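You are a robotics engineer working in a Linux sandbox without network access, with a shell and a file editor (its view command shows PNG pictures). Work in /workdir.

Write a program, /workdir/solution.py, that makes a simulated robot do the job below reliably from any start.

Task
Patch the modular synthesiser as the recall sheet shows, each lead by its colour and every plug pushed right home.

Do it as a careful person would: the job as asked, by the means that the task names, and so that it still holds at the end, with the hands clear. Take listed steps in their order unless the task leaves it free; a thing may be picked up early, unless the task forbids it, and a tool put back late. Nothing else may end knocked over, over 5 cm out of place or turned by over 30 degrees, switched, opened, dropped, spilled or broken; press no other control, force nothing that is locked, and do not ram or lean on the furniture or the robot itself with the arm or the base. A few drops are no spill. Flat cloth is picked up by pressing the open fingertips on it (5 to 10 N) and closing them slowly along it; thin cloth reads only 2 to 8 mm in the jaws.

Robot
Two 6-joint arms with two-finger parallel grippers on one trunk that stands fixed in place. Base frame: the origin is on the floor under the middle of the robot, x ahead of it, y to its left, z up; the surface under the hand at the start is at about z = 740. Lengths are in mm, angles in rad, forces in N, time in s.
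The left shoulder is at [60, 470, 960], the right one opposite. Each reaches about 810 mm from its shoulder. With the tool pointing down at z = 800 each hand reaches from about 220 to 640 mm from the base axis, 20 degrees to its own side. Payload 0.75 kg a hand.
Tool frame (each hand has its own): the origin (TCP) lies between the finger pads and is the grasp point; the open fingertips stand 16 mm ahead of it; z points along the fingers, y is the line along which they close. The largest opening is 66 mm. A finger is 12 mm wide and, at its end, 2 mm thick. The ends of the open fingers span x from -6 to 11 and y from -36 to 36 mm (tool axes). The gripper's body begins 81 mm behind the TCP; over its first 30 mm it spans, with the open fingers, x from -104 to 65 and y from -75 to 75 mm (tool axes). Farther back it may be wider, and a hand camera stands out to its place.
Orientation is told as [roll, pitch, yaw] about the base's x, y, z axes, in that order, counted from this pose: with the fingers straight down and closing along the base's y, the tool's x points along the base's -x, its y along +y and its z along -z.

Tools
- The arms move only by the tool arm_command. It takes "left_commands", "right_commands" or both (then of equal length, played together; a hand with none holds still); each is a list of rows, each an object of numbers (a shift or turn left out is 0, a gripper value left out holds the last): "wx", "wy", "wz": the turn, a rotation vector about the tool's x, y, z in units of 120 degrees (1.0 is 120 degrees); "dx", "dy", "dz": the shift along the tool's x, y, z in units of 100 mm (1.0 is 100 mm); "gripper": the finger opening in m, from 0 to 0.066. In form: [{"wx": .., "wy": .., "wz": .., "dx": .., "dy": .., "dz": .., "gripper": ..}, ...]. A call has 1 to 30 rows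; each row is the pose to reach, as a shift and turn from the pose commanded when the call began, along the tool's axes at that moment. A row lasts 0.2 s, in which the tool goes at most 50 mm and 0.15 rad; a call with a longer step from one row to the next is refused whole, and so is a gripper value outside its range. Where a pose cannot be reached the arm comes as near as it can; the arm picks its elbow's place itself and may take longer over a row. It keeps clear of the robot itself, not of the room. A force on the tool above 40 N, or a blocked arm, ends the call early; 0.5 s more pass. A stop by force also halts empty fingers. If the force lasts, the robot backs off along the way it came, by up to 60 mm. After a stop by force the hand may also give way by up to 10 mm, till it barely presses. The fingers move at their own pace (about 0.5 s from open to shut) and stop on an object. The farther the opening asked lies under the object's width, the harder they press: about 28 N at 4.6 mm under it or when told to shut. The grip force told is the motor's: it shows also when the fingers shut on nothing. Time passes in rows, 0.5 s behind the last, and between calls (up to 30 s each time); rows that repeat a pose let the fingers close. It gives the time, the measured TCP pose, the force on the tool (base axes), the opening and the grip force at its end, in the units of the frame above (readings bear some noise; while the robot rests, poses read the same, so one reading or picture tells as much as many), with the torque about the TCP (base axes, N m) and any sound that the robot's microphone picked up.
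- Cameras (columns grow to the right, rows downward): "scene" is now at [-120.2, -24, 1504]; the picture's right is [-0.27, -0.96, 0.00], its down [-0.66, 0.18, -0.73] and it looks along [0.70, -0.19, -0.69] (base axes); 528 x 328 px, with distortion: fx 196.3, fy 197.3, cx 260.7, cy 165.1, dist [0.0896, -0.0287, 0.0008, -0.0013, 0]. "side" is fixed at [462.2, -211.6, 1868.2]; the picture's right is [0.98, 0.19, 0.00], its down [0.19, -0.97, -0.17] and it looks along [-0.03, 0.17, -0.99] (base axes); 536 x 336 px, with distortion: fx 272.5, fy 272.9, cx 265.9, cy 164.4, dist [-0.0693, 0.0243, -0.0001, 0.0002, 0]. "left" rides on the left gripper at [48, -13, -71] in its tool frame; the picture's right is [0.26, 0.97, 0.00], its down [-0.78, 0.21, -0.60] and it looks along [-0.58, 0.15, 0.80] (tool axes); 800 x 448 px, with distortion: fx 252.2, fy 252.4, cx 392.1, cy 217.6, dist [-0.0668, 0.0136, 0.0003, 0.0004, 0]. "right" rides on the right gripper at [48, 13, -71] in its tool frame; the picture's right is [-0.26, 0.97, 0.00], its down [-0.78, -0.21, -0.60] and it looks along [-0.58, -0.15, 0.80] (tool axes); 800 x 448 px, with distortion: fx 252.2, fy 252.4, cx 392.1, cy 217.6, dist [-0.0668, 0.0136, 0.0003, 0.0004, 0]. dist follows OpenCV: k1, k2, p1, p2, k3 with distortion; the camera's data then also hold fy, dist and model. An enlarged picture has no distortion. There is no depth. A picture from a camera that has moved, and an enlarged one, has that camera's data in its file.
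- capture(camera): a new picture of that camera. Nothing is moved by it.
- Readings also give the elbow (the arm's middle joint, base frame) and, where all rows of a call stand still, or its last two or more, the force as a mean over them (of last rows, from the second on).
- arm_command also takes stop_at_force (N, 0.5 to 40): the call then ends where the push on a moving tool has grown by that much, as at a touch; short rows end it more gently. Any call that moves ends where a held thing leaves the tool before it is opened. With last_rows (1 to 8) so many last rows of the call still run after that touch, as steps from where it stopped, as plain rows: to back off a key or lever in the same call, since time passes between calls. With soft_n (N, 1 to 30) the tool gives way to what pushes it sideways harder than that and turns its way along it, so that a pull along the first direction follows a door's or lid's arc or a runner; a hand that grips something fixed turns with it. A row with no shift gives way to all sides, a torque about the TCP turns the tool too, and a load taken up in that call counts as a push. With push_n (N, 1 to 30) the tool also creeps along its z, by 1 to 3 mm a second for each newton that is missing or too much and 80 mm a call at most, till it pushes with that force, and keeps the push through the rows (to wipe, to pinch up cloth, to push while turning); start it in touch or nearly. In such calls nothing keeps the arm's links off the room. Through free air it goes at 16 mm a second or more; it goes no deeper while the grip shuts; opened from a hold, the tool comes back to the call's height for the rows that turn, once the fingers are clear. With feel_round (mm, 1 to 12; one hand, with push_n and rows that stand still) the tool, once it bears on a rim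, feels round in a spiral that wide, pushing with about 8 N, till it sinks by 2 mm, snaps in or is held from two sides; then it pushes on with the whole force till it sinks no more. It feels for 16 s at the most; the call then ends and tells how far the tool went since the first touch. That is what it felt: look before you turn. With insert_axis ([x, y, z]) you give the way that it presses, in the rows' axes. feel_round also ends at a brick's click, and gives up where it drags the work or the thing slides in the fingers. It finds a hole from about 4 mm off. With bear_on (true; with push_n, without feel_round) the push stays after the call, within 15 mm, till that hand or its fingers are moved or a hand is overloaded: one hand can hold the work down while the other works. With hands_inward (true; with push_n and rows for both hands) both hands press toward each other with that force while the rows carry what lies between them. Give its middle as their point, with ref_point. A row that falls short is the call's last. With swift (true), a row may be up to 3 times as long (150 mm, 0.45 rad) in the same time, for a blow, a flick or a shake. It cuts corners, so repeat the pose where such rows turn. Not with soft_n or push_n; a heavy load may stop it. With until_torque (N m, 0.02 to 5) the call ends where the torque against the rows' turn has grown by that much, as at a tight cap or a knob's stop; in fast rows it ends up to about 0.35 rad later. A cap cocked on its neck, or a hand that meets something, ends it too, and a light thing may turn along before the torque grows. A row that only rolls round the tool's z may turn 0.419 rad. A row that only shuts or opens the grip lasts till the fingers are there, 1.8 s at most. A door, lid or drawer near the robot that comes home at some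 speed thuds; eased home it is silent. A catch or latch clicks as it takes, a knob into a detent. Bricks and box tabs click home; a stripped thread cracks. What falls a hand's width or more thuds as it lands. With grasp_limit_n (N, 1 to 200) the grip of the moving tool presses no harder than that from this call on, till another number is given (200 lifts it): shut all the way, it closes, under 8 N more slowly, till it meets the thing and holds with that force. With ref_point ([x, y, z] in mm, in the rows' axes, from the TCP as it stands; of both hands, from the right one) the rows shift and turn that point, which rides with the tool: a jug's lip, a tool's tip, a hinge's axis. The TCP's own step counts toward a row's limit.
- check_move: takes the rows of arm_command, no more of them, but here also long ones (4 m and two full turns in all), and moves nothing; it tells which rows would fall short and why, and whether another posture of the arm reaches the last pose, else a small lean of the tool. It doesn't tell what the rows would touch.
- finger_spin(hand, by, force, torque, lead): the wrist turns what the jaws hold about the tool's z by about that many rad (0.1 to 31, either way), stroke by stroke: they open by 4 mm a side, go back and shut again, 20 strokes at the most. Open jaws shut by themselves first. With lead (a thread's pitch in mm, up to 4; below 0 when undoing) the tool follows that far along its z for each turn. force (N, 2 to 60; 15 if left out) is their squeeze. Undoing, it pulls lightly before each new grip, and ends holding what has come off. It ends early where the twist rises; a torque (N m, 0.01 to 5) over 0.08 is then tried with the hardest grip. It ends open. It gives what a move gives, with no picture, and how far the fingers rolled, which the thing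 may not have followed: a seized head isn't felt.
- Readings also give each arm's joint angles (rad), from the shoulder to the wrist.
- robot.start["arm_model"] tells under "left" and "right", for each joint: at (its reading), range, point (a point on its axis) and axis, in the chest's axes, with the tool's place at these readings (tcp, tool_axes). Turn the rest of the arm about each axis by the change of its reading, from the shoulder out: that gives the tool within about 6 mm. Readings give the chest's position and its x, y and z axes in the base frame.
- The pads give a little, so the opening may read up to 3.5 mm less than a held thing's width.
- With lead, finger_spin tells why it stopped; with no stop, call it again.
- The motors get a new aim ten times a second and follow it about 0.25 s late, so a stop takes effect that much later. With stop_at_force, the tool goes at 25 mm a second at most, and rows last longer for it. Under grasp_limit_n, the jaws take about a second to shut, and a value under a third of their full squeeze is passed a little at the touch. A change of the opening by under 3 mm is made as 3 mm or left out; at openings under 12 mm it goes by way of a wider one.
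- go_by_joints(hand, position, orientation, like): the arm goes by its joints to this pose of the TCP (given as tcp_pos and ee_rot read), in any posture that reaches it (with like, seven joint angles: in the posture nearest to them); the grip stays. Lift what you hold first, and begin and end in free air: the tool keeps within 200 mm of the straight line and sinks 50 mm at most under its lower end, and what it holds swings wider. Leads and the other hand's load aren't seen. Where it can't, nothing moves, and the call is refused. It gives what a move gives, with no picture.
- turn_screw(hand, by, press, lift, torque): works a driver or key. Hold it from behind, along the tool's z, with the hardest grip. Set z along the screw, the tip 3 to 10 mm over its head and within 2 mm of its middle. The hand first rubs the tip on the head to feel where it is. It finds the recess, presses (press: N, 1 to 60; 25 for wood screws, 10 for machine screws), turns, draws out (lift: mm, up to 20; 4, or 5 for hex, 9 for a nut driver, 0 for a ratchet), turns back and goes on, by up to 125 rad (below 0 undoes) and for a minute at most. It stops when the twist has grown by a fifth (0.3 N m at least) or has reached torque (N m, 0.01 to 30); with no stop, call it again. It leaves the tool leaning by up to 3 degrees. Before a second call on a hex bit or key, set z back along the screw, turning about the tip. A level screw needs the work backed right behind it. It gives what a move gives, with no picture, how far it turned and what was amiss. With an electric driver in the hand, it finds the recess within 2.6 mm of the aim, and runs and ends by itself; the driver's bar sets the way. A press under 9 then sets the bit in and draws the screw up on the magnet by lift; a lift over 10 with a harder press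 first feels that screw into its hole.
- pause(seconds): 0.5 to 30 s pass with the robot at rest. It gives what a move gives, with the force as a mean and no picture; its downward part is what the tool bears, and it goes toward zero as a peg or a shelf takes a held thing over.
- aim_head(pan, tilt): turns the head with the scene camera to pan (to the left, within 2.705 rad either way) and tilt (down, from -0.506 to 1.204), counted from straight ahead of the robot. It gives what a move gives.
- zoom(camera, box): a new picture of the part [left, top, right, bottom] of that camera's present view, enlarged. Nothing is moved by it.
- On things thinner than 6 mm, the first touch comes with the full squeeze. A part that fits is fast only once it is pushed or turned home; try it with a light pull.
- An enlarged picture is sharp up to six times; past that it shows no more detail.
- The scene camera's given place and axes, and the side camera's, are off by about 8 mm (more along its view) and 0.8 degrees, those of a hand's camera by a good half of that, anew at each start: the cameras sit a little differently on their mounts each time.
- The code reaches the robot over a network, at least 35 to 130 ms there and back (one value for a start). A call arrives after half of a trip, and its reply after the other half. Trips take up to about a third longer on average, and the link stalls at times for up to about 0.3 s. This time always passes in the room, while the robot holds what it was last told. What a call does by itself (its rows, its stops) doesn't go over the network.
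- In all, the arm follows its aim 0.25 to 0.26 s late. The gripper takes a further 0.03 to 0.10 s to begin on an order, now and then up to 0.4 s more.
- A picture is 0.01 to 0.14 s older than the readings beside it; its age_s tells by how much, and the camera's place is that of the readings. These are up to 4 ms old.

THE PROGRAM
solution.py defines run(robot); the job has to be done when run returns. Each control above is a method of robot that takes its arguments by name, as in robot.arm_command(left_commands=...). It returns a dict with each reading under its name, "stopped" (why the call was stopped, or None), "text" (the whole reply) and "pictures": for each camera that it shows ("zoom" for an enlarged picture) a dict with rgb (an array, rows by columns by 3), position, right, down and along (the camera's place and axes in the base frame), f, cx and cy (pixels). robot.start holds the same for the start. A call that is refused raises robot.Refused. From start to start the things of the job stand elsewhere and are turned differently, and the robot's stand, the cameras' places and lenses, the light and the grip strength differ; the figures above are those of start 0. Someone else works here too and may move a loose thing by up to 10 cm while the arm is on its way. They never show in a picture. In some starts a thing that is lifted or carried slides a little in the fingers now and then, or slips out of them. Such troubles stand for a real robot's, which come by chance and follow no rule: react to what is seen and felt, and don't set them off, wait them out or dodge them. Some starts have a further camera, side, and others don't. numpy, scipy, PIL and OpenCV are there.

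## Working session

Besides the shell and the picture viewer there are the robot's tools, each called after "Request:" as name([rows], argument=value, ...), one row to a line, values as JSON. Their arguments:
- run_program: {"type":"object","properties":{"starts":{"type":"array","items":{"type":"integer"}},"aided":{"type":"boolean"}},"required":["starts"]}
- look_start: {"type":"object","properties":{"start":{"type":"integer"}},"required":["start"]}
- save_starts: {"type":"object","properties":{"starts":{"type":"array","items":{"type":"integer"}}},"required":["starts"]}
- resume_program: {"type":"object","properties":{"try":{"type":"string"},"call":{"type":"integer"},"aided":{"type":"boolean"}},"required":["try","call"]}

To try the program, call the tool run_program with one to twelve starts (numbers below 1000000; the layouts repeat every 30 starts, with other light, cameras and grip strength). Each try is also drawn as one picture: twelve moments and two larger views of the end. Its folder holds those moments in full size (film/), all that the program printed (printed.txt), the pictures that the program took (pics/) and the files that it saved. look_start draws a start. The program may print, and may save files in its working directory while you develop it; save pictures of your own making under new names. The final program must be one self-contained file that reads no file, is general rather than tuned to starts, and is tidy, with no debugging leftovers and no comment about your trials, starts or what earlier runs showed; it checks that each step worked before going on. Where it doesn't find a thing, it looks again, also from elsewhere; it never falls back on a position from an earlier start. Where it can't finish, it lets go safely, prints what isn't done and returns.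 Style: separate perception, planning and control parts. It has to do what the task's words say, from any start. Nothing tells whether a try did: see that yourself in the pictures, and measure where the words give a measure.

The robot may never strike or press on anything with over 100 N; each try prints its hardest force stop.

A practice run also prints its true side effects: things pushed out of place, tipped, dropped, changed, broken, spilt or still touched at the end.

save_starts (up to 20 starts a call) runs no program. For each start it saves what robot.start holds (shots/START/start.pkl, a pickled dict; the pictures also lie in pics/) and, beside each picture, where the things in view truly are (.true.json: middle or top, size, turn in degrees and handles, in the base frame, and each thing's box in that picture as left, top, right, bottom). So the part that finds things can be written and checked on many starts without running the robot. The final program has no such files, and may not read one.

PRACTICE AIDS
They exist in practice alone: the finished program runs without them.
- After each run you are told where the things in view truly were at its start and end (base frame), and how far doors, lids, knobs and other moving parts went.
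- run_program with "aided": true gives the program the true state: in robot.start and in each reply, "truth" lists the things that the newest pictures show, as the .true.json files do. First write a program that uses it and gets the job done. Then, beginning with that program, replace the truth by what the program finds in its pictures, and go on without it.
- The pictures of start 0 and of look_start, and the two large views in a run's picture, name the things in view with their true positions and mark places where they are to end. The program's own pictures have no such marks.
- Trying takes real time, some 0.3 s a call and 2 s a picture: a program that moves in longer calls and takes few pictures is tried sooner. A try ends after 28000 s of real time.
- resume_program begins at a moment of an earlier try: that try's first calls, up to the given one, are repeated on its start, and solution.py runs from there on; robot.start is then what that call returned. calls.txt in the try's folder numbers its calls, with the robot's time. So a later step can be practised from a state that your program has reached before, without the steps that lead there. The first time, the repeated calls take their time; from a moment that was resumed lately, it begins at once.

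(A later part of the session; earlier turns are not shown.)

```bash
cd /workdir && cat src/k_room.py src/e_plug.py
```

```text
# --------------------------------------------------------------------------------------------------
# Planning: what the arms must keep clear of (a body is a set of balls: x, y, z, radius)
# --------------------------------------------------------------------------------------------------

FINGER_BALLS = np.array([(3.0, 1.0, 12.5, 3.0), (4.5, 2.5, 3.0, 4.0), (7.0, 5.0, -9.0, 6.0), (11.0, 8.0, -24.0, 9.0),
                         (16.0, 12.0, -42.0, 12.0), (16.0, 14.0, -62.0, 14.0)])
BODY_BALLS = np.array([(x, y, -96.0, 16.0) for x in (-12.0, 12.0) for y in (-60.0, -30.0, 0.0, 30.0, 60.0)]
                      + [(-82.0, y, -120.0, 28.0) for y in (-8.0, 8.0)]
                      + [(-45.0, 0.0, -122.0, 20.0), (0.0, 0.0, -130.0, 36.0), (0.0, 0.0, -170.0, 36.0)])
FINGER_END, FINGERS = 8, 24  # so many of a hand's first balls make up the ends of its fingers, and the whole fingers
NO_BALLS = np.zeros((0, 4))
FAR = 5000.0
CASE_LOW, CASE_HIGH = np.array([-70.0, -181.0, -FAR]), np.array([108.0, 181.0, 0.0])  # in the panel frame
CABLE_GIVE = 10.0  # a cable may be brushed so far aside


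@functools.lru_cache(maxsize=None)
def hand_balls(sign, gap):
    """The gripper in its tool frame, fingertips first."""
    fingers = [ball * [x, y, 1, 1] + [0, y * gap / 2, 0, 0] for ball in FINGER_BALLS for x in (-1, 1) for y in (-1, 1)]
    return np.vstack([fingers, BODY_BALLS, [(52.0, 13.0 * sign, -88.0, 18.0)]])


def moved_balls(matrix, balls):
    return np.c_[apply(matrix, balls[:, :3]), balls[:, 3]]


def rod(start, end, radius, count):
    return np.c_[np.linspace(start, end, count), np.full(count, radius)]


def plug_balls(plug, first=3.0, last=PLUG_LENGTH):
    along = np.arange(first, last, 7.0)
    return np.c_[plug.at(along), np.interp(along, *PROFILE.T)]


def cable_balls(first, second):
    """Roughly how the cable arches between two plugs."""
    share = np.linspace(0.0, 1.0, 24)[:, None]
    blends = np.c_[(1 - share) ** 3, 3 * share * (1 - share) ** 2, 3 * share ** 2 * (1 - share), share ** 3]
    for reach in np.arange(40.0, 240.0, 20.0):
        curve = blends @ np.r_[first.at(PLUG_LENGTH + np.array([0, reach])), second.at(PLUG_LENGTH + np.array([reach, 0]))]
        if distance(curve[1:], curve[:-1]).sum() > CABLE_LENGTH - 15.0:
            break
    return np.c_[curve, np.full(len(curve), 3.0)]


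def dangling_balls(held):
    """How a lead's cable and other plug hang from a held plug."""
    out, lengths = heading(math.atan2(held.axis[1], held.axis[0])), np.linspace(0.0, CABLE_LENGTH + PLUG_LENGTH, 30)
    slopes = 4 * np.arctan(math.tan(angle_between(held.axis, -UP) / 4) * np.exp(-(lengths[1:] - lengths[1] / 2) / CABLE_BEND))
    curve = held.at(PLUG_LENGTH) + np.cumsum(np.outer(np.sin(slopes), out) - np.outer(np.cos(slopes), UP), axis=0) * lengths[1]
    return np.c_[curve, np.full(len(curve), 3.0)]


def hanging_plug(held):
    return Plug(dangling_balls(held)[-1, :3], UP)


def arm_balls(model, joints, gap, load=NO_BALLS):
    """An arm from its fingertips to its elbow, with what it holds (given in the tool frame)."""
    elbow, wrist, tool = model.chain(joints + model.offsets)
    hand = moved_balls(tool, np.vstack([hand_balls(model.sign, round(gap)), load]))
    return moved_balls(model.base, np.vstack([hand, rod(wrist, elbow, 38.0, 7)]))


def apart(balls, others):
    """The least gap between two bodies."""
    return (cdist(balls[:, :3], others[:, :3]) - balls[:, 3:] - others[:, 3]).min() if len(others) else np.inf


class Block:
    def __init__(self, low, high, frame=np.eye(4)):
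        self.middle, self.half = np.add(low, high) / 2, np.subtract(high, low) / 2
        self.into = inverse(frame)

    def gap(self, balls):
        beyond = np.abs(apply(self.into, balls[:, :3]) - self.middle) - self.half
        return (np.linalg.norm(np.maximum(beyond, 0), axis=1) + np.minimum(beyond.max(axis=1), 0) - balls[:, 3]).min()


class Room:
    """The furniture, and what is known so far of the things on the desk."""

    def __init__(self):
        self.panel = self.sheet = None
        self.seated, self.plugs, self.cables = {}, NO_BALLS, NO_BALLS
        self.blocks = {"stand": Block((-FAR, -FAR, 0), (200, FAR, 835)),
                       "wall": Block((-FAR, -FAR, 0), (FAR, -690, FAR)),
                       "partition": Block((900, -FAR, 0), (FAR, FAR, FAR)),
                       "synthesiser": Block((0, -400, 0), (FAR, 400, 830)),
                       "sheet": Block((540, -400, 0), (FAR, 400, 1000))}

    def set_panel(self, panel):
        self.panel = panel
        self.blocks["synthesiser"] = Block(CASE_LOW, CASE_HIGH, panel)
        self.blocks["knobs"] = Block((72, -155, -FAR), (98, 155, 22), panel)
        self.set_seated(None, None)

    def set_sheet(self, sheet):
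        """The sheet's face, and the prop behind it."""
        height, width = SHEET_HALF_SIZE
        self.sheet = sheet
        self.blocks["sheet"] = Block((-height, -width, -200.0), (height, width, 2.0), sheet)

    def jack(self, number):
        return apply(self.panel, JACKS[number])

    def runs_under_case(self, plug):
        """Whether the cable of a plug on the desk heads in under the synthesiser."""
        spots = apply(inverse(self.panel), plug.at(PLUG_LENGTH + np.arange(0.0, 150.0, 10.0)))
        return np.all((spots > CASE_LOW + 6.0) & (spots < CASE_HIGH - 6.0), axis=1).any()

    def foot_of_case(self, plug):
        """The point at the foot of the synthesiser that a plug's cable heads for."""
        spots = apply(inverse(self.panel), plug.at(PLUG_LENGTH + np.arange(0.0, 300.0, 5.0)))
        nearest = np.clip(spots, CASE_LOW, CASE_HIGH)
        return np.r_[apply(self.panel, nearest[np.argmin(distance(spots[:, :2], nearest[:, :2]))])[:2], TABLE_Z + 5.0]

    def plug_in(self, jack):
        return Plug(self.jack(jack) - PIN_LENGTH * UP, UP)

    def seated_balls(self, jacks):
        """The plugs in these jacks, with the stiff start of their cables."""
        return np.vstack([NO_BALLS] + [plug_balls(self.plug_in(jack), 36.0, 100.0) for jack in jacks])

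    def jacks_of(self, colour):
        return [jack for jack in self.seated if self.seated[jack] == colour]

    def set_seated(self, jack, colour):
        """Notes which lead sits in a jack; None for an empty one."""
        self.seated = {number: lead for number, lead in {**self.seated, jack: colour}.items() if lead}
        self.plugs = self.seated_balls(self.seated)
        self.cables = np.vstack([NO_BALLS] + [cable_balls(*map(self.plug_in, self.jacks_of(lead)))
                                              for lead in COLOURS if len(self.jacks_of(lead)) == 2])

    def clearance(self, balls, skip=()):
        gaps = [block.gap(balls) for name, block in self.blocks.items() if name not in skip]
        if "desk" not in skip:
            gaps.append((balls[:, 2] - balls[:, 3]).min() - TABLE_Z)
        if "plugs" not in skip:
            gaps += [apart(balls, self.plugs), max(apart(balls, self.cables), -5.0) + CABLE_GIVE]
        return min(gaps)


def find_route(start, goal, clearance, valid, rng, wanted=30.0, tries=200):
    """Postures from start to goal (joint vectors of one or both arms) that keep clear, or None."""
    def spread(corners):
        legs = [np.linspace(a, b, int(np.abs(b - a).max() / 0.05) + 2)[1:] for a, b in zip(corners, corners[1:])]
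        return np.vstack(legs)

    def rate(vias):
        path = spread([start, *vias, goal])
        gaps = np.array([clearance(joints) for joints in path])
        due = np.minimum(np.minimum(ends[0] + 150 * distance(path, start), ends[1] + 150 * distance(path, goal)), wanted)
        lack = np.maximum(due - gaps, 0.0)
        unsafe = np.any(gaps < np.minimum(ends[0] - 2.0 + 20 * distance(path, start), 4.0))
        return distance(path[1:], path[:-1]).sum() + np.sum((lack / 15.0) ** 2) + 5.0 * unsafe, lack.max(), unsafe, path

    ends = clearance(start), clearance(goal)
    if ends[1] < 4.0:
        return None
    vias = np.linspace(start, goal, 4)[1:3]
    best = rate(vias)
    for _ in range(tries):
        if best[1] < 0.3 * wanted and not best[2]:
            break
        shifts = rng.normal(size=(1, len(start))) * rng.choice([0.08, 0.2, 0.45]) * (rng.random(len(start)) < 0.5)
        other = vias + shifts * [[[1], [0]], [[0], [1]], [[1], [1]]][rng.integers(3)]
        if all(map(valid, other)) and (rating := rate(other))[0] < best[0]:
            vias, best = other, rating
    return None if best[2] else best[3]


# --------------------------------------------------------------------------------------------------
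# Perception: colours and plugs
# --------------------------------------------------------------------------------------------------

# hue in degrees, its tolerance, least saturation
HUES = {"red": (-3.0, 12.0, 0.7), "yellow": (-56.0, 9.0, 0.95), "green": (-127.0, 25.0, 0.35),
        "blue": (148.0, 22.0, 0.5), "purple": (85.0, 22.0, 0.33)}
COLOURS = (*HUES, "white")

# A plug's outline: distance from the pin's tip, radius.
PIN_LENGTH, PIN_RADIUS, BARREL_END, BARREL_RADIUS, PLUG_LENGTH = 29.4, 3.0, 61.8, 7.0, 74.0
CABLE_LENGTH, CABLE_BEND = 345.0, 34.0
GOOD_FIT = 0.55  # the least share of a plug's outline that has to lie on edges in the picture
PROFILE = np.array([(0.0, 1.8), (1.5, PIN_RADIUS), (PIN_LENGTH, PIN_RADIUS), (PIN_LENGTH, 6.05), (30.9, BARREL_RADIUS),
                    (BARREL_END, BARREL_RADIUS), (65.6, 4.4), (PLUG_LENGTH, 3.3)])


def hue_and_saturation(logs):
    """Hue and saturation from the logarithms of red, green and blue; both are free of brightness."""
    red, blue = logs[..., 0] - logs[..., 1], logs[..., 2] - logs[..., 1]
    u, v = red - blue / 2, blue * np.sqrt(0.75)
    return np.arctan2(v, u), np.hypot(u, v)


def likeness(rgb, colour):
    """How much pixels look like a lead of this colour, from 0 to 1."""
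    angle, saturation = hue_and_saturation(np.log(np.asarray(rgb, np.float32) + 4.0))
    brightest = np.max(rgb, axis=-1)
    if colour == "white":
        return ramp(saturation, 0.3, 0.15) * ramp(brightest, 70.0, 130.0)
    hue, tolerance, least = HUES[colour]
    off = np.abs(wrap(angle - deg(hue))) / deg(tolerance)
    return ramp(off, 1.4, 0.8) * ramp(saturation, 0.8 * least, 1.1 * least) * ramp(brightest, 14.0, 26.0)


@dataclass
class Plug:
    """A plug's pin tip, and its axis from the tip toward the cable."""
    tip: np.ndarray
    axis: np.ndarray

    def at(self, along):
        return self.tip + np.multiply.outer(along, self.axis)

    def moved(self, matrix):
        return Plug(apply(matrix, self.tip), matrix[:3, :3] @ self.axis)

    def varied(self, five):
        """The plug shifted, and tilted about its barrel."""
        axis = unit(basis(self.axis) @ [five[3], five[4], 1.0])
        return Plug(self.at(40.0) + five[:3] - 40.0 * axis, axis)


# Where a plug's outline is traced: along both its sides, and round three rims (distance, radius, facing, angles).
SIDE_SPOTS = np.r_[np.arange(4.0, 25.0, 3.0), np.arange(32.0, 61.0, 2.4), 62.7, 63.7, 64.7, 68.0, 70.5, 73.0]
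RIMS = ((*PROFILE[0], -1, deg([-50, -20, 20, 50])), (*PROFILE[3], -1, deg([-65, -55, -45, -35, 35, 45, 55, 65])),
        (*PROFILE[-1], 1, deg([-45, -15, 15, 45])))
OUTLINE_SPOTS = np.concatenate([SIDE_SPOTS, SIDE_SPOTS] + [np.full(len(rim[3]), rim[0]) for rim in RIMS])
ON_PIN = OUTLINE_SPOTS < PIN_LENGTH


def plug_outline(plug, eye):
    """Points of the plug's outline as seen from the eye, and the outward directions there."""
    along, radius = np.tile(SIDE_SPOTS, 2), np.tile(np.interp(SIDE_SPOTS, *PROFILE.T), 2)
    slope = (np.interp(along + 0.1, *PROFILE.T) - radius) / 0.1
    depth = (plug.tip - eye) @ plug.axis
    away = plug.tip - eye - depth * plug.axis
    cosine = np.clip((slope * (depth + along) - radius) / np.linalg.norm(away), -0.95, 0.95)
    sine = np.sqrt(1 - cosine ** 2) * np.repeat([1, -1], len(SIDE_SPOTS))
    away, side = unit(away), unit(np.cross(plug.axis, away))
    radial = np.outer(cosine, away) + np.outer(sine, side)
    points, outward = [plug.at(along) + radius[:, None] * radial], [radial - np.outer(slope, plug.axis)]
    for rim_along, rim_radius, facing, angles in RIMS:
        radial = np.outer(np.cos(angles), away * -facing * np.sign(depth + rim_along)) + np.outer(np.sin(angles), side)
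        points.append(plug.at(rim_along) + rim_radius * radial)
        normal = np.cross(np.cross(plug.axis, radial), points[-1] - eye)
        outward.append(normal * facing * np.sign(normal @ plug.axis)[:, None])
    return np.vstack(points), unit(np.vstack(outward))


class EdgeFinder:
    """Finds what may be a plug's edges in a view, near those of a guess."""

    def __init__(self, view, colour):
        self.view = view
        self.image = cv2.GaussianBlur(np.sqrt(view.rgb + 4.0), (0, 0), 0.8)
        self.colour = colour
        self.rarity = 0.0 if colour == "white" else 0.8  # walls, paper and pins look white too

    def find(self, plug, reach):
        """For each point of the outline its pixel, its normal, and the offsets (mm) and strengths of some edges."""
        points, outward = plug_outline(plug, self.view.eye)
        pixels = self.view.project(points)
        along = self.view.project(points + 0.1 * np.cross(unit(points - self.view.eye), outward)) - pixels
        along /= np.maximum(np.linalg.norm(along, axis=1, keepdims=True), 1e-9)
        normals = np.c_[along[:, 1], -along[:, 0]]
        normals *= np.sign(np.sum(normals * (self.view.project(points + 0.1 * outward) - pixels), axis=1))[:, None]
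        scale = self.view.scale_at(plug.at(40.0))
        inset, half = max(round(2.6 * scale), 4), math.ceil(2 * max(reach * scale, 2.0))
        steps = np.arange(-half - inset, half + inset + 1) / 2
        lines = pixels[:, None] + steps[None, :, None] * normals[:, None]
        spread = np.where(np.arange(len(points)) < 2 * len(SIDE_SPOTS), 0.5, 0.2)[:, None, None] * scale * along[:, None]
        profile = np.mean([sample(self.image, lines + share * spread) for share in (-1.5, -0.5, 0.5, 1.5)], axis=0)

        def beside(values, offset):
            return values[:, inset + offset:len(steps) - inset + offset]

        step = np.linalg.norm(beside(profile, 2) - beside(profile, -2), axis=2)
        like = likeness(np.maximum(profile ** 2 - 4.0, 0.0), self.colour)
        inside, outside = np.maximum(beside(like, -inset), beside(like, -inset // 2)), beside(like, max(inset // 2, 4))
        unlike_inside, unlike_outside = 1.0 - self.rarity * inside, 1.0 - self.rarity * outside
        fitting = np.select([ON_PIN[:, None], OUTLINE_SPOTS[:, None] == PLUG_LENGTH],
                            [0.6 * unlike_inside * unlike_outside, 0.6 * inside], (0.3 + 0.7 * inside) * unlike_outside)
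        peaks = (step[:, 1:-1] >= step[:, :-2]) & (step[:, 1:-1] > step[:, 2:])
        strength = (ramp(step, 0.25, 1.2) * fitting)[:, 1:-1] * peaks * self.view.shows(points, 3.0)[:, None]
        places = steps[inset + 1:-inset - 1] + peak_offset(step[:, :-2], step[:, 1:-1], step[:, 2:]).clip(-1, 1) / 2
        best = np.argsort(-strength, axis=1)[:, :5]
        return pixels, normals / scale, np.take_along_axis(places, best, 1) / scale, np.take_along_axis(strength, best, 1)


def linearised(plug, errors):
    """The errors of a plug, and their slopes along its five freedoms."""
    now = errors(plug)
    return now, np.array([(errors(plug.varied(step)) - now) / step.sum() for step in np.diag([0.01] * 3 + [0.0002] * 2)]).T


def of_other_colour(view, plug, colour):
    """Whether a plug's barrel clearly looks like that of another lead."""
    side = unit(np.cross(plug.axis, plug.at(45.0) - view.eye))
    rgb = sample(view.rgb, view.project(plug.at(np.arange(33.0, 61.0, 2.0))[:, None] + np.outer([-3.5, 0.0, 3.5], side)))
    return max(likeness(rgb, other).mean() for other in COLOURS) > likeness(rgb, colour).mean() + 0.3


def fit_plug(view, colour, guess, prior, reaches=(4.0, 3.0, 1.5), with_pin=True):
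    """Draws a guess onto the plug's edges; returns the plug and the share of its outline that lies on edges."""
    finder, plug, counted = EdgeFinder(view, colour), guess, ~ON_PIN | with_pin
    finest = max(0.11, 0.35 / view.scale_at(plug.at(40.0)))
    for reach in reaches:
        pixels, normals, offsets, strengths = finder.find(plug, reach)
        strengths *= counted[:, None]
        _, slopes = linearised(plug, lambda p: np.sum((view.project(plug_outline(p, view.eye)[0]) - pixels) * normals, axis=1))
        misfit, pulls = linearised(plug, prior)
        stiffness = pulls.T @ pulls
        scatter = np.linalg.cholesky(np.linalg.inv(slopes.T @ slopes / len(slopes) / (0.25 * reach) ** 2 + stiffness))
        moves = np.random.default_rng(0).normal(size=(150, 5)) @ scatter.T * np.linspace(0.0, 1.3, 150)[:, None]
        for noise in np.r_[np.geomspace(max(0.1 * reach, finest), finest, 6), finest, finest]:
            support = strengths * np.exp(-0.5 * ((offsets - (moves @ slopes.T)[..., None]) / (1.5 * noise)) ** 2)
            weights = support / (support.sum(axis=2, keepdims=True) + 0.08) / (1.5 * noise) ** 2
            moves = np.linalg.solve((slopes.T * weights.sum(axis=2)[:, None]) @ slopes + stiffness,
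                                    ((weights * offsets).sum(axis=2) @ slopes - misfit @ pulls)[..., None])[..., 0]
        best = np.argmax(np.log(support.sum(axis=2) + 0.08).sum(axis=1) - 0.5 * ((moves @ pulls.T + misfit) ** 2).sum(axis=1))
        plug = plug.varied(moves[best])
    if of_other_colour(view, plug, colour):
        return plug, 0.0
    shown = view.shows(plug_outline(plug, view.eye)[0], 3.0) & counted
    return plug, ramp(support[best].sum(axis=1), 0.03, 0.2).sum() / max(shown.sum(), counted.sum() / 2)


def plug_pattern():
    """Spots round a plug's barrel (along, across) and how their colour speaks for or against it."""
    parts = [(np.arange(33, 60, 3.7), (-4.5, -1.5, 1.5, 4.5), 1.0), (np.arange(64, 84, 3), (0,), 0.3),
             (np.arange(32, 62, 5), (-10.5, 10.5), -0.8), (np.arange(68, 82, 4), (-7.5, 7.5), -0.3),
             ((18, 21.5, 25), (-5.5, 5.5), -0.4), ((10, 15, 20, 25), (0,), -0.2)]
    spots = [(along - 45.0, across, weight / len(alongs) / len(acrosses))
             for alongs, acrosses, weight in parts for along in alongs for across in acrosses]
    return np.array(spots)[:, :2], np.array(spots)[:, 2]


def sketch_plugs(view, colour, frame, half_x, half_y):
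    """Rough plugs that lie on the x-y plane of a frame, found by their colour; the likeliest first."""
    xs, ys = np.arange(-half_x, half_x), np.arange(-half_y, half_y)
    flat = view.flatten(likeness(view.rgb, colour).astype(np.float32), frame, xs, ys)
    thick = cv2.blur(flat, (7, 7)) - 0.7 * cv2.blur(flat, (41, 41))
    places = np.argwhere(thick[::2, ::2] > 0.3) * 2
    places = places[np.argsort(-thick[tuple(places.T)])[:4000]]
    if not len(places):
        return []
    flat, (spots, weights), angles = cv2.GaussianBlur(flat, (0, 0), 1.0), plug_pattern(), deg(np.arange(0, 360, 7.5))
    merits = np.array([sample(flat, (places[:, None] + spots @ turn_z(-angle)[:2, :2])[..., ::-1]) @ weights for angle in angles])
    found, best = [], merits.max(axis=0)
    while best.max() > 0.8 and len(found) < 4:
        place, angle = places[np.argmax(best)], angles[np.argmax(merits[:, np.argmax(best)])]
        axis = frame[:3, :3] @ heading(angle)
        found.append(Plug(apply(frame, [*(place + [xs[0], ys[0]]), 0.0]) - 45.0 * axis, axis))
        best[(np.abs((places - place) @ turn_z(angle)[:2, :2]) < [35.0, 11.0]).all(axis=1)] = 0.0
    return found


def near_guess(guess, shift, tilt):
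    """A prior that holds a plug's barrel within about so many mm, and its axis within so many rad, of a guess."""
    return lambda plug: np.r_[(plug.at(45.0) - guess.at(45.0)) / shift, (plug.axis - guess.axis) / tilt]


def in_fingers(tool, held, shift, tilt):
    """A prior that holds a plug midway between the fingers, and near a given place in the tool frame."""
    def errors(plug):
        plug = plug.moved(into)
        return np.r_[(plug.at(spot) - held.at(spot) * [1, 0, 1]) / [shift, 0.5, shift],
                     (plug.axis - held.axis * [1, 0, 1]) / [tilt, 0.012, tilt]]
    into, spot = inverse(tool), grip_spot(held)
    return errors


def grip_spot(held):
    """How far from its tip the fingers hold a plug that is given in the tool frame."""
    return held.tip[0] / -held.axis[0]


def lying_plugs(view, colour, middle, half):
    """The plugs of a colour that lie on a level top, within so many mm (x, y) of a place on it."""
    plugs = []
    for guess in sketch_plugs(view, colour, pose(place=middle + BARREL_RADIUS * UP), *half):
        plug, share = fit_plug(view, colour, guess, near_guess(guess, np.array([5.0, 5.0, 1.0]), np.array([0.2, 0.2, 0.04])))
        if share > GOOD_FIT:
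            plugs.append(plug)
    return plugs


def outline_kernels():
    """Weights over a plug's picture (1 mm cells) for edges along it, for edges across it, and for its colour."""
    along, across = np.mgrid[-3:88, -9:10].astype(float)
    radius = np.interp(along, *PROFILE.T, left=-9.0, right=2.6)
    side, barrel = np.exp(-(np.abs(across) - radius) ** 2), (along > 33) & (along < 62) & (np.abs(across) < 5)
    ends = np.exp(-(along - PIN_LENGTH) ** 2) * (np.abs(across) < 7) + np.exp(-along ** 2) * (np.abs(across) < 3)
    return side / side.sum(), 0.4 * ends / ends.sum() - 0.5 * barrel / barrel.sum(), 0.6 * barrel / barrel.sum()


def outlined_plugs(view, colour, guess, doubt):
    """Rough plugs round a guess, found by their edges; the likeliest first."""
    side = unit(np.cross(guess.at(45.0) - view.eye, guess.axis))
    frame = pose(np.c_[guess.axis, side, np.cross(guess.axis, side)], guess.at(45.0))
    image = cv2.GaussianBlur(view.rgb, (0, 0), max(0.4 * view.scale_at(guess.at(45.0)), 0.5))
    images = np.sqrt(image + 4.0), likeness(image, colour).astype(np.float32)
    sizes = np.exp(np.linspace(-1, 1, 5) * min(doubt / distance(view.eye, guess.at(45.0)), 0.4))
    reach, kernels, found = round(1.6 * doubt + 6), outline_kernels(), []
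    xs, ys = np.arange(-48.0 - reach, 43.0 + reach), np.arange(-9.0 - reach, 10.0 + reach)
    for angle, size in itertools.product(deg(np.linspace(-1, 1, 11) * (12.0 + doubt / 2)), sizes):
        turned = frame @ pose(turn_z(angle))
        flat, like = (view.flatten(image, turned, size * xs, size * ys) for image in images)
        layers = [ramp(np.linalg.norm(np.gradient(flat, axis=axis), axis=2), 0.1, 0.6) for axis in (1, 0)] + [like]
        merits = sum(cv2.matchTemplate(layer.astype(np.float32), kernel.astype(np.float32), cv2.TM_CCORR)
                     for layer, kernel in zip(layers, kernels))
        spot = np.subtract(np.unravel_index(np.argmax(merits), merits.shape), reach)
        barrel = view.eye + (apply(turned, [*size * spot, 0.0]) - view.eye) / size
        found.append((merits.max(), Plug(barrel - 45.0 * turned[:3, 0], turned[:3, 0])))
    plugs = []
    for _, plug in sorted(found, key=lambda item: -item[0]):
        if all(distance(plug.at(45.0), other.at(45.0)) > 8.0 for other in plugs):
            plugs.append(plug)
    return plugs[:4]


def find_plug(view, colour, guess, doubt):
    """The plug within about so many mm of a guess, and how well it fits."""
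    plug, share = fit_plug(view, colour, guess, near_guess(guess, doubt, 0.03 * doubt))
    if share > 0.8 or (share > GOOD_FIT and doubt < 5.0):
        return plug, share
    fits = [fit_plug(view, colour, rough, near_guess(rough, doubt, 0.4), (5.0, 4.0, 3.0, 1.5))
            for rough in outlined_plugs(view, colour, guess, doubt)]
    return max([(plug, share + 0.03)] + fits, key=lambda fit: fit[1])


def standing_plug(view, colour, mouth):
    """The plug of this colour that stands in a jack, home or not; None if it does not show there."""
    fits = []
    for proud in (0.0, 6.0, 12.0, 18.0, 24.0):
        guess = Plug(mouth + (proud - PIN_LENGTH) * UP, UP)
        fits.append(fit_plug(view, colour, guess, near_guess(guess, np.array([0.7, 0.7, 4.0]), 0.02), (4.0, 1.5), False))
    plug, share = max(fits, key=lambda fit: fit[1])
    note(f"standing {colour} {share:.2f}", plug.at(PIN_LENGTH) - mouth, np.degrees(plug.axis[:2]))
    return plug if share > GOOD_FIT else None


def lead_marks(view, colours, middle, half):
    """Where each lead lies on the desk, as points, and for each pair the area in which the second lies across the first."""
    frame, (xs, ys) = pose(place=[*middle[:2], TABLE_Z + 4.0]), (np.arange(-size, size) for size in half)
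    masks = {colour: (view.flatten(likeness(view.rgb, colour).astype(np.float32), frame, xs, ys) > 0.5).astype(np.uint8)
             for colour in colours}
    disc = cv2.getStructuringElement(cv2.MORPH_ELLIPSE, (15, 15))
    bridged = {colour: cv2.morphologyEx(mask, cv2.MORPH_CLOSE, disc) for colour, mask in masks.items()}
    points = {colour: apply(frame, np.insert(np.argwhere(mask[::2, ::2]) * 2.0 - half, 2, 0.0, axis=1))
              for colour, mask in masks.items()}
    return points, collections.Counter({(under, over): int((bridged[under] & masks[over]).sum())
                                        for under, over in itertools.permutations(colours, 2)})
```

```bash
cd /workdir && cat src/d_panel.py src/f_sheet.py dev/dbg.py dev/res.py dev/mk.sh
```

```text
# --------------------------------------------------------------------------------------------------
# Perception: the synthesiser's panel
# --------------------------------------------------------------------------------------------------
# The panel frame lies on the panel between the middle jacks: x to the back, y to the left, z up.

TABLE_Z, PANEL_Z = 740.0, 800.0
COLUMN_PITCH, ROW_PITCH = 56.0, 43.0
RING_INNER, RING_OUTER = 3.68, 9.04
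MODULES = {"CLOCK": ("BEAT", "HALF"), "ENVELOPE": ("GATE", "OUT"), "WOBBLE": ("SINE", "SQUARE"),
           "OSCILLATOR": ("PITCH", "RAMP", "PULSE"), "FILTER": ("IN", "CUTOFF", "OUT"),
           "AMPLIFIER": ("IN", "LEVEL", "OUT")}
JACK_NAMES = [f"{module} {jack}" for module, jacks in MODULES.items() for jack in jacks]
JACK_CELLS = np.array([(row, column) for column, jacks in enumerate(MODULES.values()) for row in range(len(jacks))])
JACKS = np.c_[(1 - JACK_CELLS[:, 0]) * ROW_PITCH, (2.5 - JACK_CELLS[:, 1]) * COLUMN_PITCH, np.zeros(len(JACK_CELLS))]

# The end of an open finger as its hand's camera sees it, in the tool frame.
FINGER_TIP = np.array([0.0, 33.0, 16.0])
FINGER_OUTLINE = np.array([(10.4, 58.0, -14.0), (8.4, 33.2, 16.0), (-1.3, 32.8, 15.0), (-5.4, 32.8, -14.0)])


def find_rings(view, frame, half_x, half_y, step, least):
    """Jack rings on the x-y plane of a frame, as rows of x, y and likeness."""
    xs, ys = np.arange(-half_x, half_x, step), np.arange(-half_y, half_y, step)
    flat = view.flatten(view.rgb.mean(axis=2), frame, xs, ys)
    half = int(12.0 / step)
    radius = np.hypot(*np.mgrid[-half:half + 1, -half:half + 1]) * step
    ring = np.clip((radius - RING_INNER) / step + 0.5, 0, 1) * np.clip((RING_OUTER - radius) / step + 0.5, 0, 1)
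    match = cv2.matchTemplate(flat, ring.astype(np.float32), cv2.TM_CCOEFF_NORMED)
    variance = cv2.blur(flat * flat, ring.shape) - cv2.blur(flat, ring.shape) ** 2
    hole, rim, ground = (cv2.filter2D(flat, -1, (part / part.sum()).astype(np.float32))
                         for part in (radius < 2.3, np.abs(radius - 6.3) < 1.5, np.abs(radius - 11.5) < 1.0))
    match[((variance < 16.0) | (rim - hole < 0.3 * (rim - ground)))[half:-half, half:-half]] = 0.0
    peaks = (match == ndimage.maximum_filter(match, 2 * half)) & (match > least)
    i, j = np.nonzero(peaks[1:-1, 1:-1])
    i, j = i + 1, j + 1
    x = xs[i + half] + step * peak_offset(match[i - 1, j], match[i, j], match[i + 1, j])
    y = ys[j + half] + step * peak_offset(match[i, j - 1], match[i, j], match[i, j + 1])
    return np.c_[x, y, match[i, j]]


def grow_lattice(points, first, second):
    """Row and column numbers of the points that lie on the lattice through two neighbours in a row."""
    across = points[second] - points[first]
    down = np.array([across[1], -across[0]]) * ROW_PITCH / COLUMN_PITCH
    cells = (points - points[first]) @ np.linalg.inv(np.array([down, across]))
    members = np.zeros(len(points), bool)
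    for span in (1, 2, 3, 5, 5):
        whole = np.round(cells)
        members = (distance(cells, whole) < 0.22) & (np.abs(whole) <= [2, span]).all(axis=1)
        if members.sum() >= 6 and (np.unique(whole[members, 0], return_counts=True)[1] >= 2).sum() >= 2:
            mapping = cv2.findHomography(points[members], whole[members])[0]
            if mapping is not None:
                cells = cv2.perspectiveTransform(points[None], mapping)[0]
    members &= distance(cells, np.round(cells)) < 0.1
    return np.flatnonzero(members), np.round(cells[members]).astype(int)


def name_rings(points):
    """Pairs of ring and jack numbers, if the rings fit the panel's layout in one way only."""
    best = (0, 0, [])
    for first, second in itertools.permutations(range(len(points)), 2):
        across = points[second] - points[first]
        if not (0.7 * COLUMN_PITCH < -across[1] < 1.3 * COLUMN_PITCH and abs(across[0]) < 0.55 * -across[1]):
            continue
        rings, cells = grow_lattice(points, first, second)
        fits = [np.argwhere(((cells + shift)[:, None] == JACK_CELLS[None]).all(axis=2))
                for shift in itertools.product(range(3), range(5))]
        fits.sort(key=len, reverse=True)
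        if len(fits[0]) > best[0]:
            best = (len(fits[0]), len(fits[1]), [(rings[ring], jack) for ring, jack in fits[0]])
    return np.array(best[2]) if best[0] >= 9 and best[0] > best[1] else None


def fit_camera(view, points, pixels, camera):
    def errors(six):
        return (view.project(points, camera @ nudge(six)) - pixels).ravel()
    fit = least_squares(errors, np.zeros(6), loss="soft_l1", f_scale=0.3, x_scale=[0.01] * 3 + [2.0] * 3)
    return camera @ nudge(fit.x), np.sqrt(np.mean(fit.fun ** 2))


@dataclass
class PanelSighting:
    view: View
    jacks: np.ndarray
    pixels: np.ndarray
    camera_on_panel: np.ndarray

    def ring_colours(self):
        angles = np.linspace(0, 2 * np.pi, 12, endpoint=False)
        spots = JACKS[self.jacks][:, None] + 6.3 * np.c_[np.cos(angles), np.sin(angles), 0 * angles]
        return sample(self.view.rgb, self.view.project(spots.reshape(-1, 3), self.camera_on_panel))


def grey_tint(sightings):
    """The colour cast of a camera, from the jacks' grey rings."""
    colours = np.vstack([sighting.ring_colours() for sighting in sightings]) + 4.0
    return np.median(colours / colours[:, 1:2], axis=0).astype(np.float32)


def sight_panel(view):
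    """Where the camera stands over the panel, from the jack rings; None if too few of them show."""
    frame = pose(place=[450.0, 0.0, PANEL_Z])
    rings = find_rings(view, frame, 280.0, 380.0, 1.0, 0.52)
    rings = rings[np.argsort(-rings[:, 2])[:30]]
    pairs = name_rings(rings[:, :2])
    if pairs is None:
        return None
    jacks, found = pairs[:, 1], apply(frame, rings[pairs[:, 0]] * [1, 1, 0])
    frame = pose(place=found.mean(axis=0) - JACKS[jacks].mean(axis=0))
    camera, _ = fit_camera(view, JACKS[jacks], view.project(found), inverse(frame) @ view.camera)
    for _ in range(2):
        frame = view.camera @ inverse(camera)
        rings = find_rings(view, frame, 65.0, 162.0, 0.5, 0.7) * [1, 1, 0]
        near, jacks = np.nonzero(distance(rings[:, None], JACKS[None]) < 3.0)
        if len(jacks) < 8:
            return None
        pixels = view.project(apply(frame, rings[near]))
        camera, error = fit_camera(view, JACKS[jacks], pixels, camera)
    return PanelSighting(view, jacks, pixels, camera) if error < 0.002 * view.focal[0] else None


def find_fingertips(views, mount):
    """The open fingers' tips in the tool frame, and their pixels: they stay dark in all of a hand's views."""
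    image = np.percentile([np.log(view.rgb.mean(axis=2) + 8.0) for view in views], 80, axis=0).astype(np.float32)
    found = []
    for mirror in ([1, -1, 1], [1, 1, 1]):
        tip, wedge = views[0].project(FINGER_TIP * mirror, mount), np.ones((164, 164), np.float32)
        corners = views[0].project(FINGER_OUTLINE * mirror, mount) - tip
        cv2.fillConvexPoly(wedge, np.round((corners * 4 + 81.5) * 16).astype(np.int32), 0.0, shift=4)
        match = cv2.matchTemplate(cv2.getRectSubPix(image, (141, 141), tuple(map(float, tip))),
                                  cv2.resize(wedge, (41, 41), interpolation=cv2.INTER_AREA), cv2.TM_CCOEFF_NORMED)
        i, j = np.add(np.unravel_index(np.argmax(match[1:-1, 1:-1]), (99, 99)), 1)
        if match[i, j] > 0.75:
            found.append((FINGER_TIP * mirror,
                          tip - 50 + [j + peak_offset(*match[i, j - 1:j + 2]), i + peak_offset(*match[i - 1:i + 2, j])]))
    return found


def calibrate(arms, sightings):
    """Fits both arms' errors and the panel's place to the sightings; returns the panel frame and the misfits."""
    count = len(ArmModel.ERROR_SPREAD)
    tips = [(arm, sightings[side][0].view, *found) for side, arm in arms.items()
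            for found in find_fingertips([sighting.view for sighting in sightings[side]], arm.mount)]
    seen = [(arms[side], sighting) for side in arms for sighting in sightings[side]]
    guess = np.mean([(s.view.camera @ inverse(s.camera_on_panel))[:2, 3] for _, s in seen], axis=0)

    def unpack(values):
        for number, arm in enumerate(arms.values()):
            arm.set_errors(values[3 + number * count:][:count] * ArmModel.ERROR_SPREAD)
        return pose(turn_z(values[2] / 100), [guess[0] + values[0], guess[1] + values[1], PANEL_Z])

    def misfits(values):
        panel, rows = unpack(values), []
        for arm, sighting in seen:
            truly = inverse(panel) @ arm.true_camera(sighting.view.told, sighting.view.joints)
            slip = truly @ inverse(sighting.camera_on_panel)
            spin = (slip[[2, 0, 1], [1, 2, 0]] - slip[[1, 2, 0], [2, 0, 1]]) / 2
            rows.append(np.r_[spin / deg(0.15), slip[:3, 3] / 0.7])
        return np.array(rows)

    def errors(values):
        return np.concatenate([misfits(values).ravel(), values[3:]]
                              + [(view.project(tip, arm.mount) - pixel) / 0.7 for arm, view, tip, pixel in tips])

    start = np.concatenate([np.zeros(3)] + [arm.errors / ArmModel.ERROR_SPREAD for arm in arms.values()])
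    fit = least_squares(errors, start, loss="soft_l1", f_scale=2.0)
    return unpack(fit.x), np.sqrt((misfits(fit.x) ** 2).mean(axis=1))


def markings(view, frame, xs, ys):
    """What is marked on the x-y plane of a frame, free of the light on it; zero where the view does not show it."""
    grey = view.rgb.mean(axis=2)
    grey = cv2.GaussianBlur(np.log(grey + 12.0), (0, 0), max(0.4 * view.scale_at(frame[:3, 3]), 0.5))
    flat, shown = (view.flatten(image, frame, xs, ys) for image in (grey, np.ones_like(grey)))
    detail = (cv2.GaussianBlur(flat, (0, 0), 1.0) - cv2.GaussianBlur(flat, (0, 0), 3.5)) * (cv2.blur(shown, (15, 15)) > 0.99)
    return detail / np.sqrt(cv2.GaussianBlur(detail ** 2, (0, 0), 8.0) + 0.05 ** 2)


class PanelFace:
    """What the bare panel looks like from above, to find it again among the cables if it is shifted."""

    HALF_SIZE, REACH = np.array([70, 178]), 150

    def __init__(self, sightings):
        xs, ys = (np.arange(-half, half + 1.0) for half in self.HALF_SIZE)
        self.face = np.mean([markings(s.view, s.view.camera @ inverse(s.camera_on_panel), xs, ys) for s in sightings], axis=0)

    def search(self, view, panel, reach, yaws, step):
        """The frame near this one on which the view fits the face best, and how well it does."""
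        half = round(np.linalg.norm(self.HALF_SIZE)) + reach + 2
        steps, fits = np.arange(-half, half + 1.0), []
        image, size = markings(view, panel, steps, steps), 2 * (self.HALF_SIZE + reach) // step + 1
        for yaw in yaws:
            axes = turn_z(yaw)[1::-1, 1::-1]
            turned = cv2.warpAffine(image, np.c_[step * axes, half - axes @ (self.HALF_SIZE + reach)[::-1]], size[::-1].tolist(),
                                    flags=cv2.INTER_LINEAR | cv2.WARP_INVERSE_MAP)
            merits = cv2.matchTemplate(turned, self.face[::step, ::step].copy(), cv2.TM_CCORR_NORMED)
            shift = np.multiply(np.unravel_index(np.argmax(merits), merits.shape), step) - reach
            fits.append((merits.max(), panel @ pose(turn_z(yaw)) @ pose(place=[*shift, 0.0])))
        return max(fits, key=lambda fit: fit[0])

    def find(self, view, panel):
        """The panel's frame as the view shows it; the known one if too little of the panel shows."""
        _, frame = self.search(view, panel, self.REACH, deg(np.arange(-40.0, 40.1, 1.6)), 2)
        merit, frame = self.search(view, frame, 3, deg(np.arange(-1.25, 1.3, 0.25)), 1)
        note(f"panel check {merit:.2f}", (frame - panel)[:2, 3], np.degrees(gap_between(frame, panel)[1]).round(1)) if merit > 0.25 else None
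        return frame if merit > 0.28 else panel


def fit_jack(view, panel, jack, reaches=(3.0, 2.0, 1.0, 0.5)):
    """The middle of a jack from the edges of its ring, and the share of those edges that show."""
    angles = np.linspace(0, 2 * np.pi, 48, endpoint=False)
    radial = np.tile(np.c_[np.cos(angles), np.sin(angles), 0 * angles] @ panel[:3, :3].T, (2, 1))
    radius = np.repeat([RING_OUTER, RING_INNER], len(angles))[:, None]
    rising = np.repeat([-1.0, 1.0], len(angles))[:, None]
    image = cv2.GaussianBlur(view.rgb.mean(axis=2), (0, 0), 0.8)
    expected = apply(panel, JACKS[jack])
    rings = find_rings(view, pose(panel[:3, :3], expected), 26.0, 26.0, 0.5, 0.45)
    if not len(rings):
        return expected, 0.0
    middle = expected + panel[:3, :2] @ rings[np.argmax(rings[:, 2]), :2]
    scale = view.scale_at(middle)
    for reach in reaches:
        pixels = view.project(middle + radius * radial)
        along = view.project(middle + radius * radial + 0.1 * np.cross(UP, radial)) - pixels
        normals = unit(np.c_[-along[:, 1], along[:, 0]])
        steps = np.arange(-1, 1.01, 0.05) * max(0.5 * reach * scale, 2.0)
        lines = pixels[:, None] + steps[None, :, None] * normals[:, None]
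        step = rising * (sample(image, lines + normals[:, None]) - sample(image, lines - normals[:, None]))
        best, rows = 1 + np.argmax(step[:, 1:-1], axis=1), np.arange(len(step))
        fine = np.clip(peak_offset(*(step[rows, best + k] for k in (-1, 0, 1))), -1, 1)
        edges = pixels + (steps[best] + fine * (steps[1] - steps[0]))[:, None] * normals
        weights = ramp(step[rows, best], 3.0, 12.0)

        def misfits(place):
            return np.sum((view.project(place + radius * radial) - edges) * normals, axis=1) / scale

        middle = least_squares(lambda place: np.r_[weights * misfits(place) / (0.1 * reach), (place - expected)[2] / 2.0],
                               middle, loss="cauchy").x
    return middle, np.mean((np.abs(misfits(middle)) < 0.2) & (weights > 0.3))


# --------------------------------------------------------------------------------------------------
# Perception: the recall sheet
# --------------------------------------------------------------------------------------------------
# The sheet draws the panel at full size, and its frame lies like the panel's: x up the sheet, y to the left.

SHEET_LEAN, SHEET_HALF_SIZE = deg(60), (165.0, 215.0)


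def expected_sheet(panel):
    return panel @ pose(turn_y(-SHEET_LEAN), [330.0, 0.0, 82.0])


def find_dots(view, frame):
    """Round patches of ink, as points on the x-y plane of a frame."""
    xs, ys = np.arange(-240.0, 240.0), np.arange(-420.0, 420.0)
    logs = np.log(view.flatten(view.rgb, frame, xs, ys) + 4.0).astype(np.float32)
    paper = cv2.morphologyEx(cv2.GaussianBlur(logs, (0, 0), 1.5), cv2.MORPH_CLOSE, np.ones((41, 41), np.uint8))
    inked = ((paper - logs).max(axis=2) > 0.25).astype(np.uint8)
    inked = cv2.morphologyEx(inked, cv2.MORPH_OPEN, cv2.getStructuringElement(cv2.MORPH_ELLIPSE, (11, 11)))
    _, _, boxes, middles = cv2.connectedComponentsWithStats(inked)
    sides = boxes[:, 2:4]
    round_ones = (sides.max(axis=1) < 34) & (sides.max(axis=1) < 1.6 * sides.min(axis=1))
    return middles[round_ones, ::-1] + [xs[0], ys[0]]


def dot_colour(view, sheet, jack):
    """The colour of a jack's dot against the paper round it; None for the grey of an unused jack."""
    spot = sheet @ pose(place=JACKS[jack])
    ink, paper = (view.flatten(view.rgb, spot, steps, steps).reshape(-1, 3)
                  for steps in (np.arange(-3.5, 4.0, 1.0), np.arange(-22.0, 23.0, 2.0)))
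    ink = (np.median(ink, axis=0) + 4.0) / (np.percentile(paper, 75, axis=0) + 4.0)
    hue, saturation = hue_and_saturation(np.log(ink))
    if saturation < 0.28:
        return "white" if ink.mean() > 0.87 else None
    return min(HUES, key=lambda colour: abs(wrap(hue - deg(HUES[colour][0]))))


def read_sheet(view, panel):
    """The sheet's frame and each lead's two jacks, or None if the picture leaves any doubt."""
    sheet = expected_sheet(panel)
    dots = find_dots(view, sheet)
    pairs = name_rings(dots)
    if pairs is None:
        return None
    pixels = view.project(apply(sheet, np.c_[dots[pairs[:, 0]], np.zeros(len(pairs))]))
    camera, error = fit_camera(view, JACKS[pairs[:, 1]], pixels, inverse(sheet) @ view.camera)
    sheet = view.camera @ inverse(camera)
    if error > 1.5 * view.scale_at(sheet[:3, 3]) or not view.shows(apply(sheet, JACKS), 6.0).all():
        return None
    patch = {}
    for jack in range(len(JACKS)):
        colour = dot_colour(view, sheet, jack)
        if colour != "white" and jack not in pairs[:, 1]:
            return None
        patch.setdefault(colour, []).append(jack)
    patch.pop(None, None)
    return (sheet, patch) if all(len(jacks) == 2 for jacks in patch.values()) else None




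import pickle, sys, traceback
np.set_printoptions(precision=1,suppress=True,linewidth=200)
LOG=[]; JOB=[None]; DEPTH=[0]
def now(): return JOB[0].rig.reply['t'] if JOB[0] else 0
def note(*a): print('  '*DEPTH[0]+' '.join(map(str,a)))
def _wrap(cls,name):
    f=getattr(cls,name)
    def g(self,*a,**k):
        JOB[0]=self; d=[x.side if isinstance(x,Hand) else x for x in a if isinstance(x,(Hand,str,int))]
        note(f'>{name}',self.lead,*d,f't={now():.0f} c={NC[0]}'); DEPTH[0]+=1
        try: return f(self,*a,**k)
        finally: DEPTH[0]-=1
    setattr(cls,name,g)
for _n in 'prepare take_stock pick drag_free lift hang take hand_over insert patch_lead unplug lay_down reseat inspect recover'.split():
    if hasattr(Patcher,_n): _wrap(Patcher,_n)
NC=[0]; CALLS=[]; _call=Rig.call
def _c(self,name,**k):
    NC[0]+=1; before={h.side:(h.aim,h.joints) for h in self.hands.values()}; r=_call(self,name,**k); CALLS.append((NC[0],name,k,r['text'],before))
    for l in r['text'].split('\n'):
        if 'heard' in l and 'snap' not in l: note('HEARD',l)
        if 'out of reach' in l: note('STOPPED',NC[0],l[:5],l[l.find('(row'):][:120])
    if r.get('stopped'): note('STOPPED',r['stopped'][:90])
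    return r
Rig.call=_c
_look=Rig.look
def _l(self,hand,*a,**k):
    v=_look(self,hand,*a,**k); v.n=len(LOG); fr=sys._getframe(1)
    LOG.append(dict(tag=fr.f_code.co_name,up=fr.f_back.f_code.co_name,t=now(),side=hand.side,tint=hand.tint,view={a:b for a,b in v.__dict__.items() if a!='rgb'},tool=hand.pose,truth=self.reply.get('truth'))); return v
Rig.look=_l
_find=find_plug
def find_plug(view,colour,guess,doubt):
    p,s=_find(view,colour,guess,doubt); LOG[view.n].update(colour=colour,guess=(guess.tip,guess.axis),doubt=doubt,plug=(p.tip,p.axis),share=s)
    if LOG[view.n]['tag']!='check_grip': note(f'fit#{view.n} {s:.2f}',p.at(45.)-guess.at(45.),f'{np.degrees(angle_between(p.axis,guess.axis)):.1f}')
    return p,s
def stash(w): pickle.dump(dict(P=w.room.panel,S=w.room.sheet,patch=w.patch,err={h.side:h.model.errors for h in w.hands},tm={h.side:h.model.told_mount for h in w.hands},tint={h.side:h.tint for h in w.hands}),open('cal.pkl','wb'))
def snapshot(w,tag):
    for cam in ('side','scene'):
        try: v=View(next(iter(w.rig.robot.capture(camera=cam)['pictures'].values())))
        except Exception: continue
        p=np.r_[w.room.panel[:2,3],900.]; c=v.project(p); half=v.size*min(300*v.scale_at(p)/v.size[1],1)/2*1.5; half=np.minimum(half,v.size/2); c=np.clip(c,half,v.size-half)
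        z=View(next(iter(w.rig.robot.zoom(camera=cam,box=[int(a) for a in np.r_[c-half,c+half]])['pictures'].values()))); NC[0]+=2
        LOG.append(dict(tag='snap',what=tag,t=now(),cam=cam,view={a:b for a,b in z.__dict__.items() if a!='rgb'},tint=1.0))
import base64, zlib
STATES={}
def _enc(o):
    if isinstance(o,np.random.Generator): return o
    if type(o).__name__ in ('Patcher','Rig','Hand','ArmModel','View','Room','Block','Stock','Plug','PanelFace'):
        return ('@',type(o).__name__,{k:_enc(v) for k,v in o.__dict__.items() if k not in ('robot','reply','rgb','planner','picker') and not (k=='hands' and isinstance(v,list))})
    if type(o) is dict: return {k:_enc(v) for k,v in o.items()}
    if type(o) is list: return [_enc(v) for v in o]
    return o
def _dec(o):
    if type(o) is tuple and len(o)==3 and isinstance(o[0],str) and o[0]=='@':
        x=object.__new__(globals()[o[1]]); x.__dict__.update({k:_dec(v) for k,v in o[2].items()}); return x
    if type(o) is dict: return {k:_dec(v) for k,v in o.items()}
    if type(o) is list: return [_dec(v) for v in o]
    return o
def keep(w,tag): STATES[NC[0],tag]=zlib.compress(pickle.dumps((_enc(w),w.picker and w.picker.side,NC[0],tag,w.rig.reply['t'])),1)
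SETBACKS=[0]; MOST=[10]; _print=print
def print(*a,**k):
    SETBACKS[0]+=a[:1]==('setback:',); _print(*a,**k)
def _keeper(name):
    f=getattr(Patcher,name)
    def g(self,*a,**k):
        keep(self,name)
        if SETBACKS[0]>MOST[0]: raise RuntimeError('too many setbacks')
        return f(self,*a,**k)
    setattr(Patcher,name,g)
for _n in ('advance','choose_lead','inspect'): _keeper(_n)
RESUME=None
def restore(robot):
    e,picker,NC[0],tag,t=pickle.loads(zlib.decompress(base64.b64decode(RESUME))); w=_dec(e)
    w.rig.robot=robot; w.rig.reply=dict(t=t,stopped=None); w.hands=list(w.rig.hands.values()); w.picker=w.rig.hands.get(picker); JOB[0]=w
    for k,v in DEFAULTS().items(): w.__dict__.setdefault(k,v)
    w.replan(); return w,tag
def DEFAULTS(): return dict(freed=set(),tugs=collections.Counter())
def job(w,tag):
    if tag=='advance': w.patch_lead()
    w.work(); w.free_hands(); print('END',now(),w.undone())
def run(robot):
    w,tag=restore(robot) if RESUME else (Patcher(robot),None); JOB[0]=w; t0=time.time()
    try: job(w,tag)
    except Exception as e:
        print('FAILED',now(),repr(e),[f'{f.name}:{f.lineno}' for f in traceback.extract_tb(e.__traceback__) if f.name!='g'][-6:])
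    finally:
        if w.room.sheet is not None: stash(w); snapshot(w,'end')
        pickle.dump(STATES,open('states.pkl','wb'))
        pickle.dump(LOG,open('log.pkl','wb')); pickle.dump(CALLS,open('calls.pkl','wb')); print(' '*2400+'\n'+f'seated {len(w.room.seated)} t {now()} real {time.time()-t0:.0f}')
# usage: res.py run.start [call [exNN]] : lists the kept states, or builds a solution.py that goes on from one
import sys,pickle,base64,glob,os
a=sys.argv[1].split('.'); d=sorted(glob.glob(f'/workdir/runs/{int(a[0]):03d}_start{a[1] if len(a)>1 else "*"}'))[0]; S=pickle.load(open(d+'/states.pkl','rb'))
if len(sys.argv)<3: print(' '.join(f'{c}{t[0]}' for c,t in S)); sys.exit()
k=[k for k in S if k[0]==int(sys.argv[2])][-1]; os.system('/workdir/dev/mk.sh '+(sys.argv[3] if len(sys.argv)>3 else ''))
open('/workdir/solution.py','a').write('\nRESUME=%r\n'%base64.b64encode(S[k]).decode()); print(os.path.basename(d),k,len(S[k]))
#!/bin/bash
cd /workdir; cat src/*.py dev/dbg.py ${1:+dev/$1.py} > solution.py; python3 -m py_compile solution.py && wc -l solution.py
```

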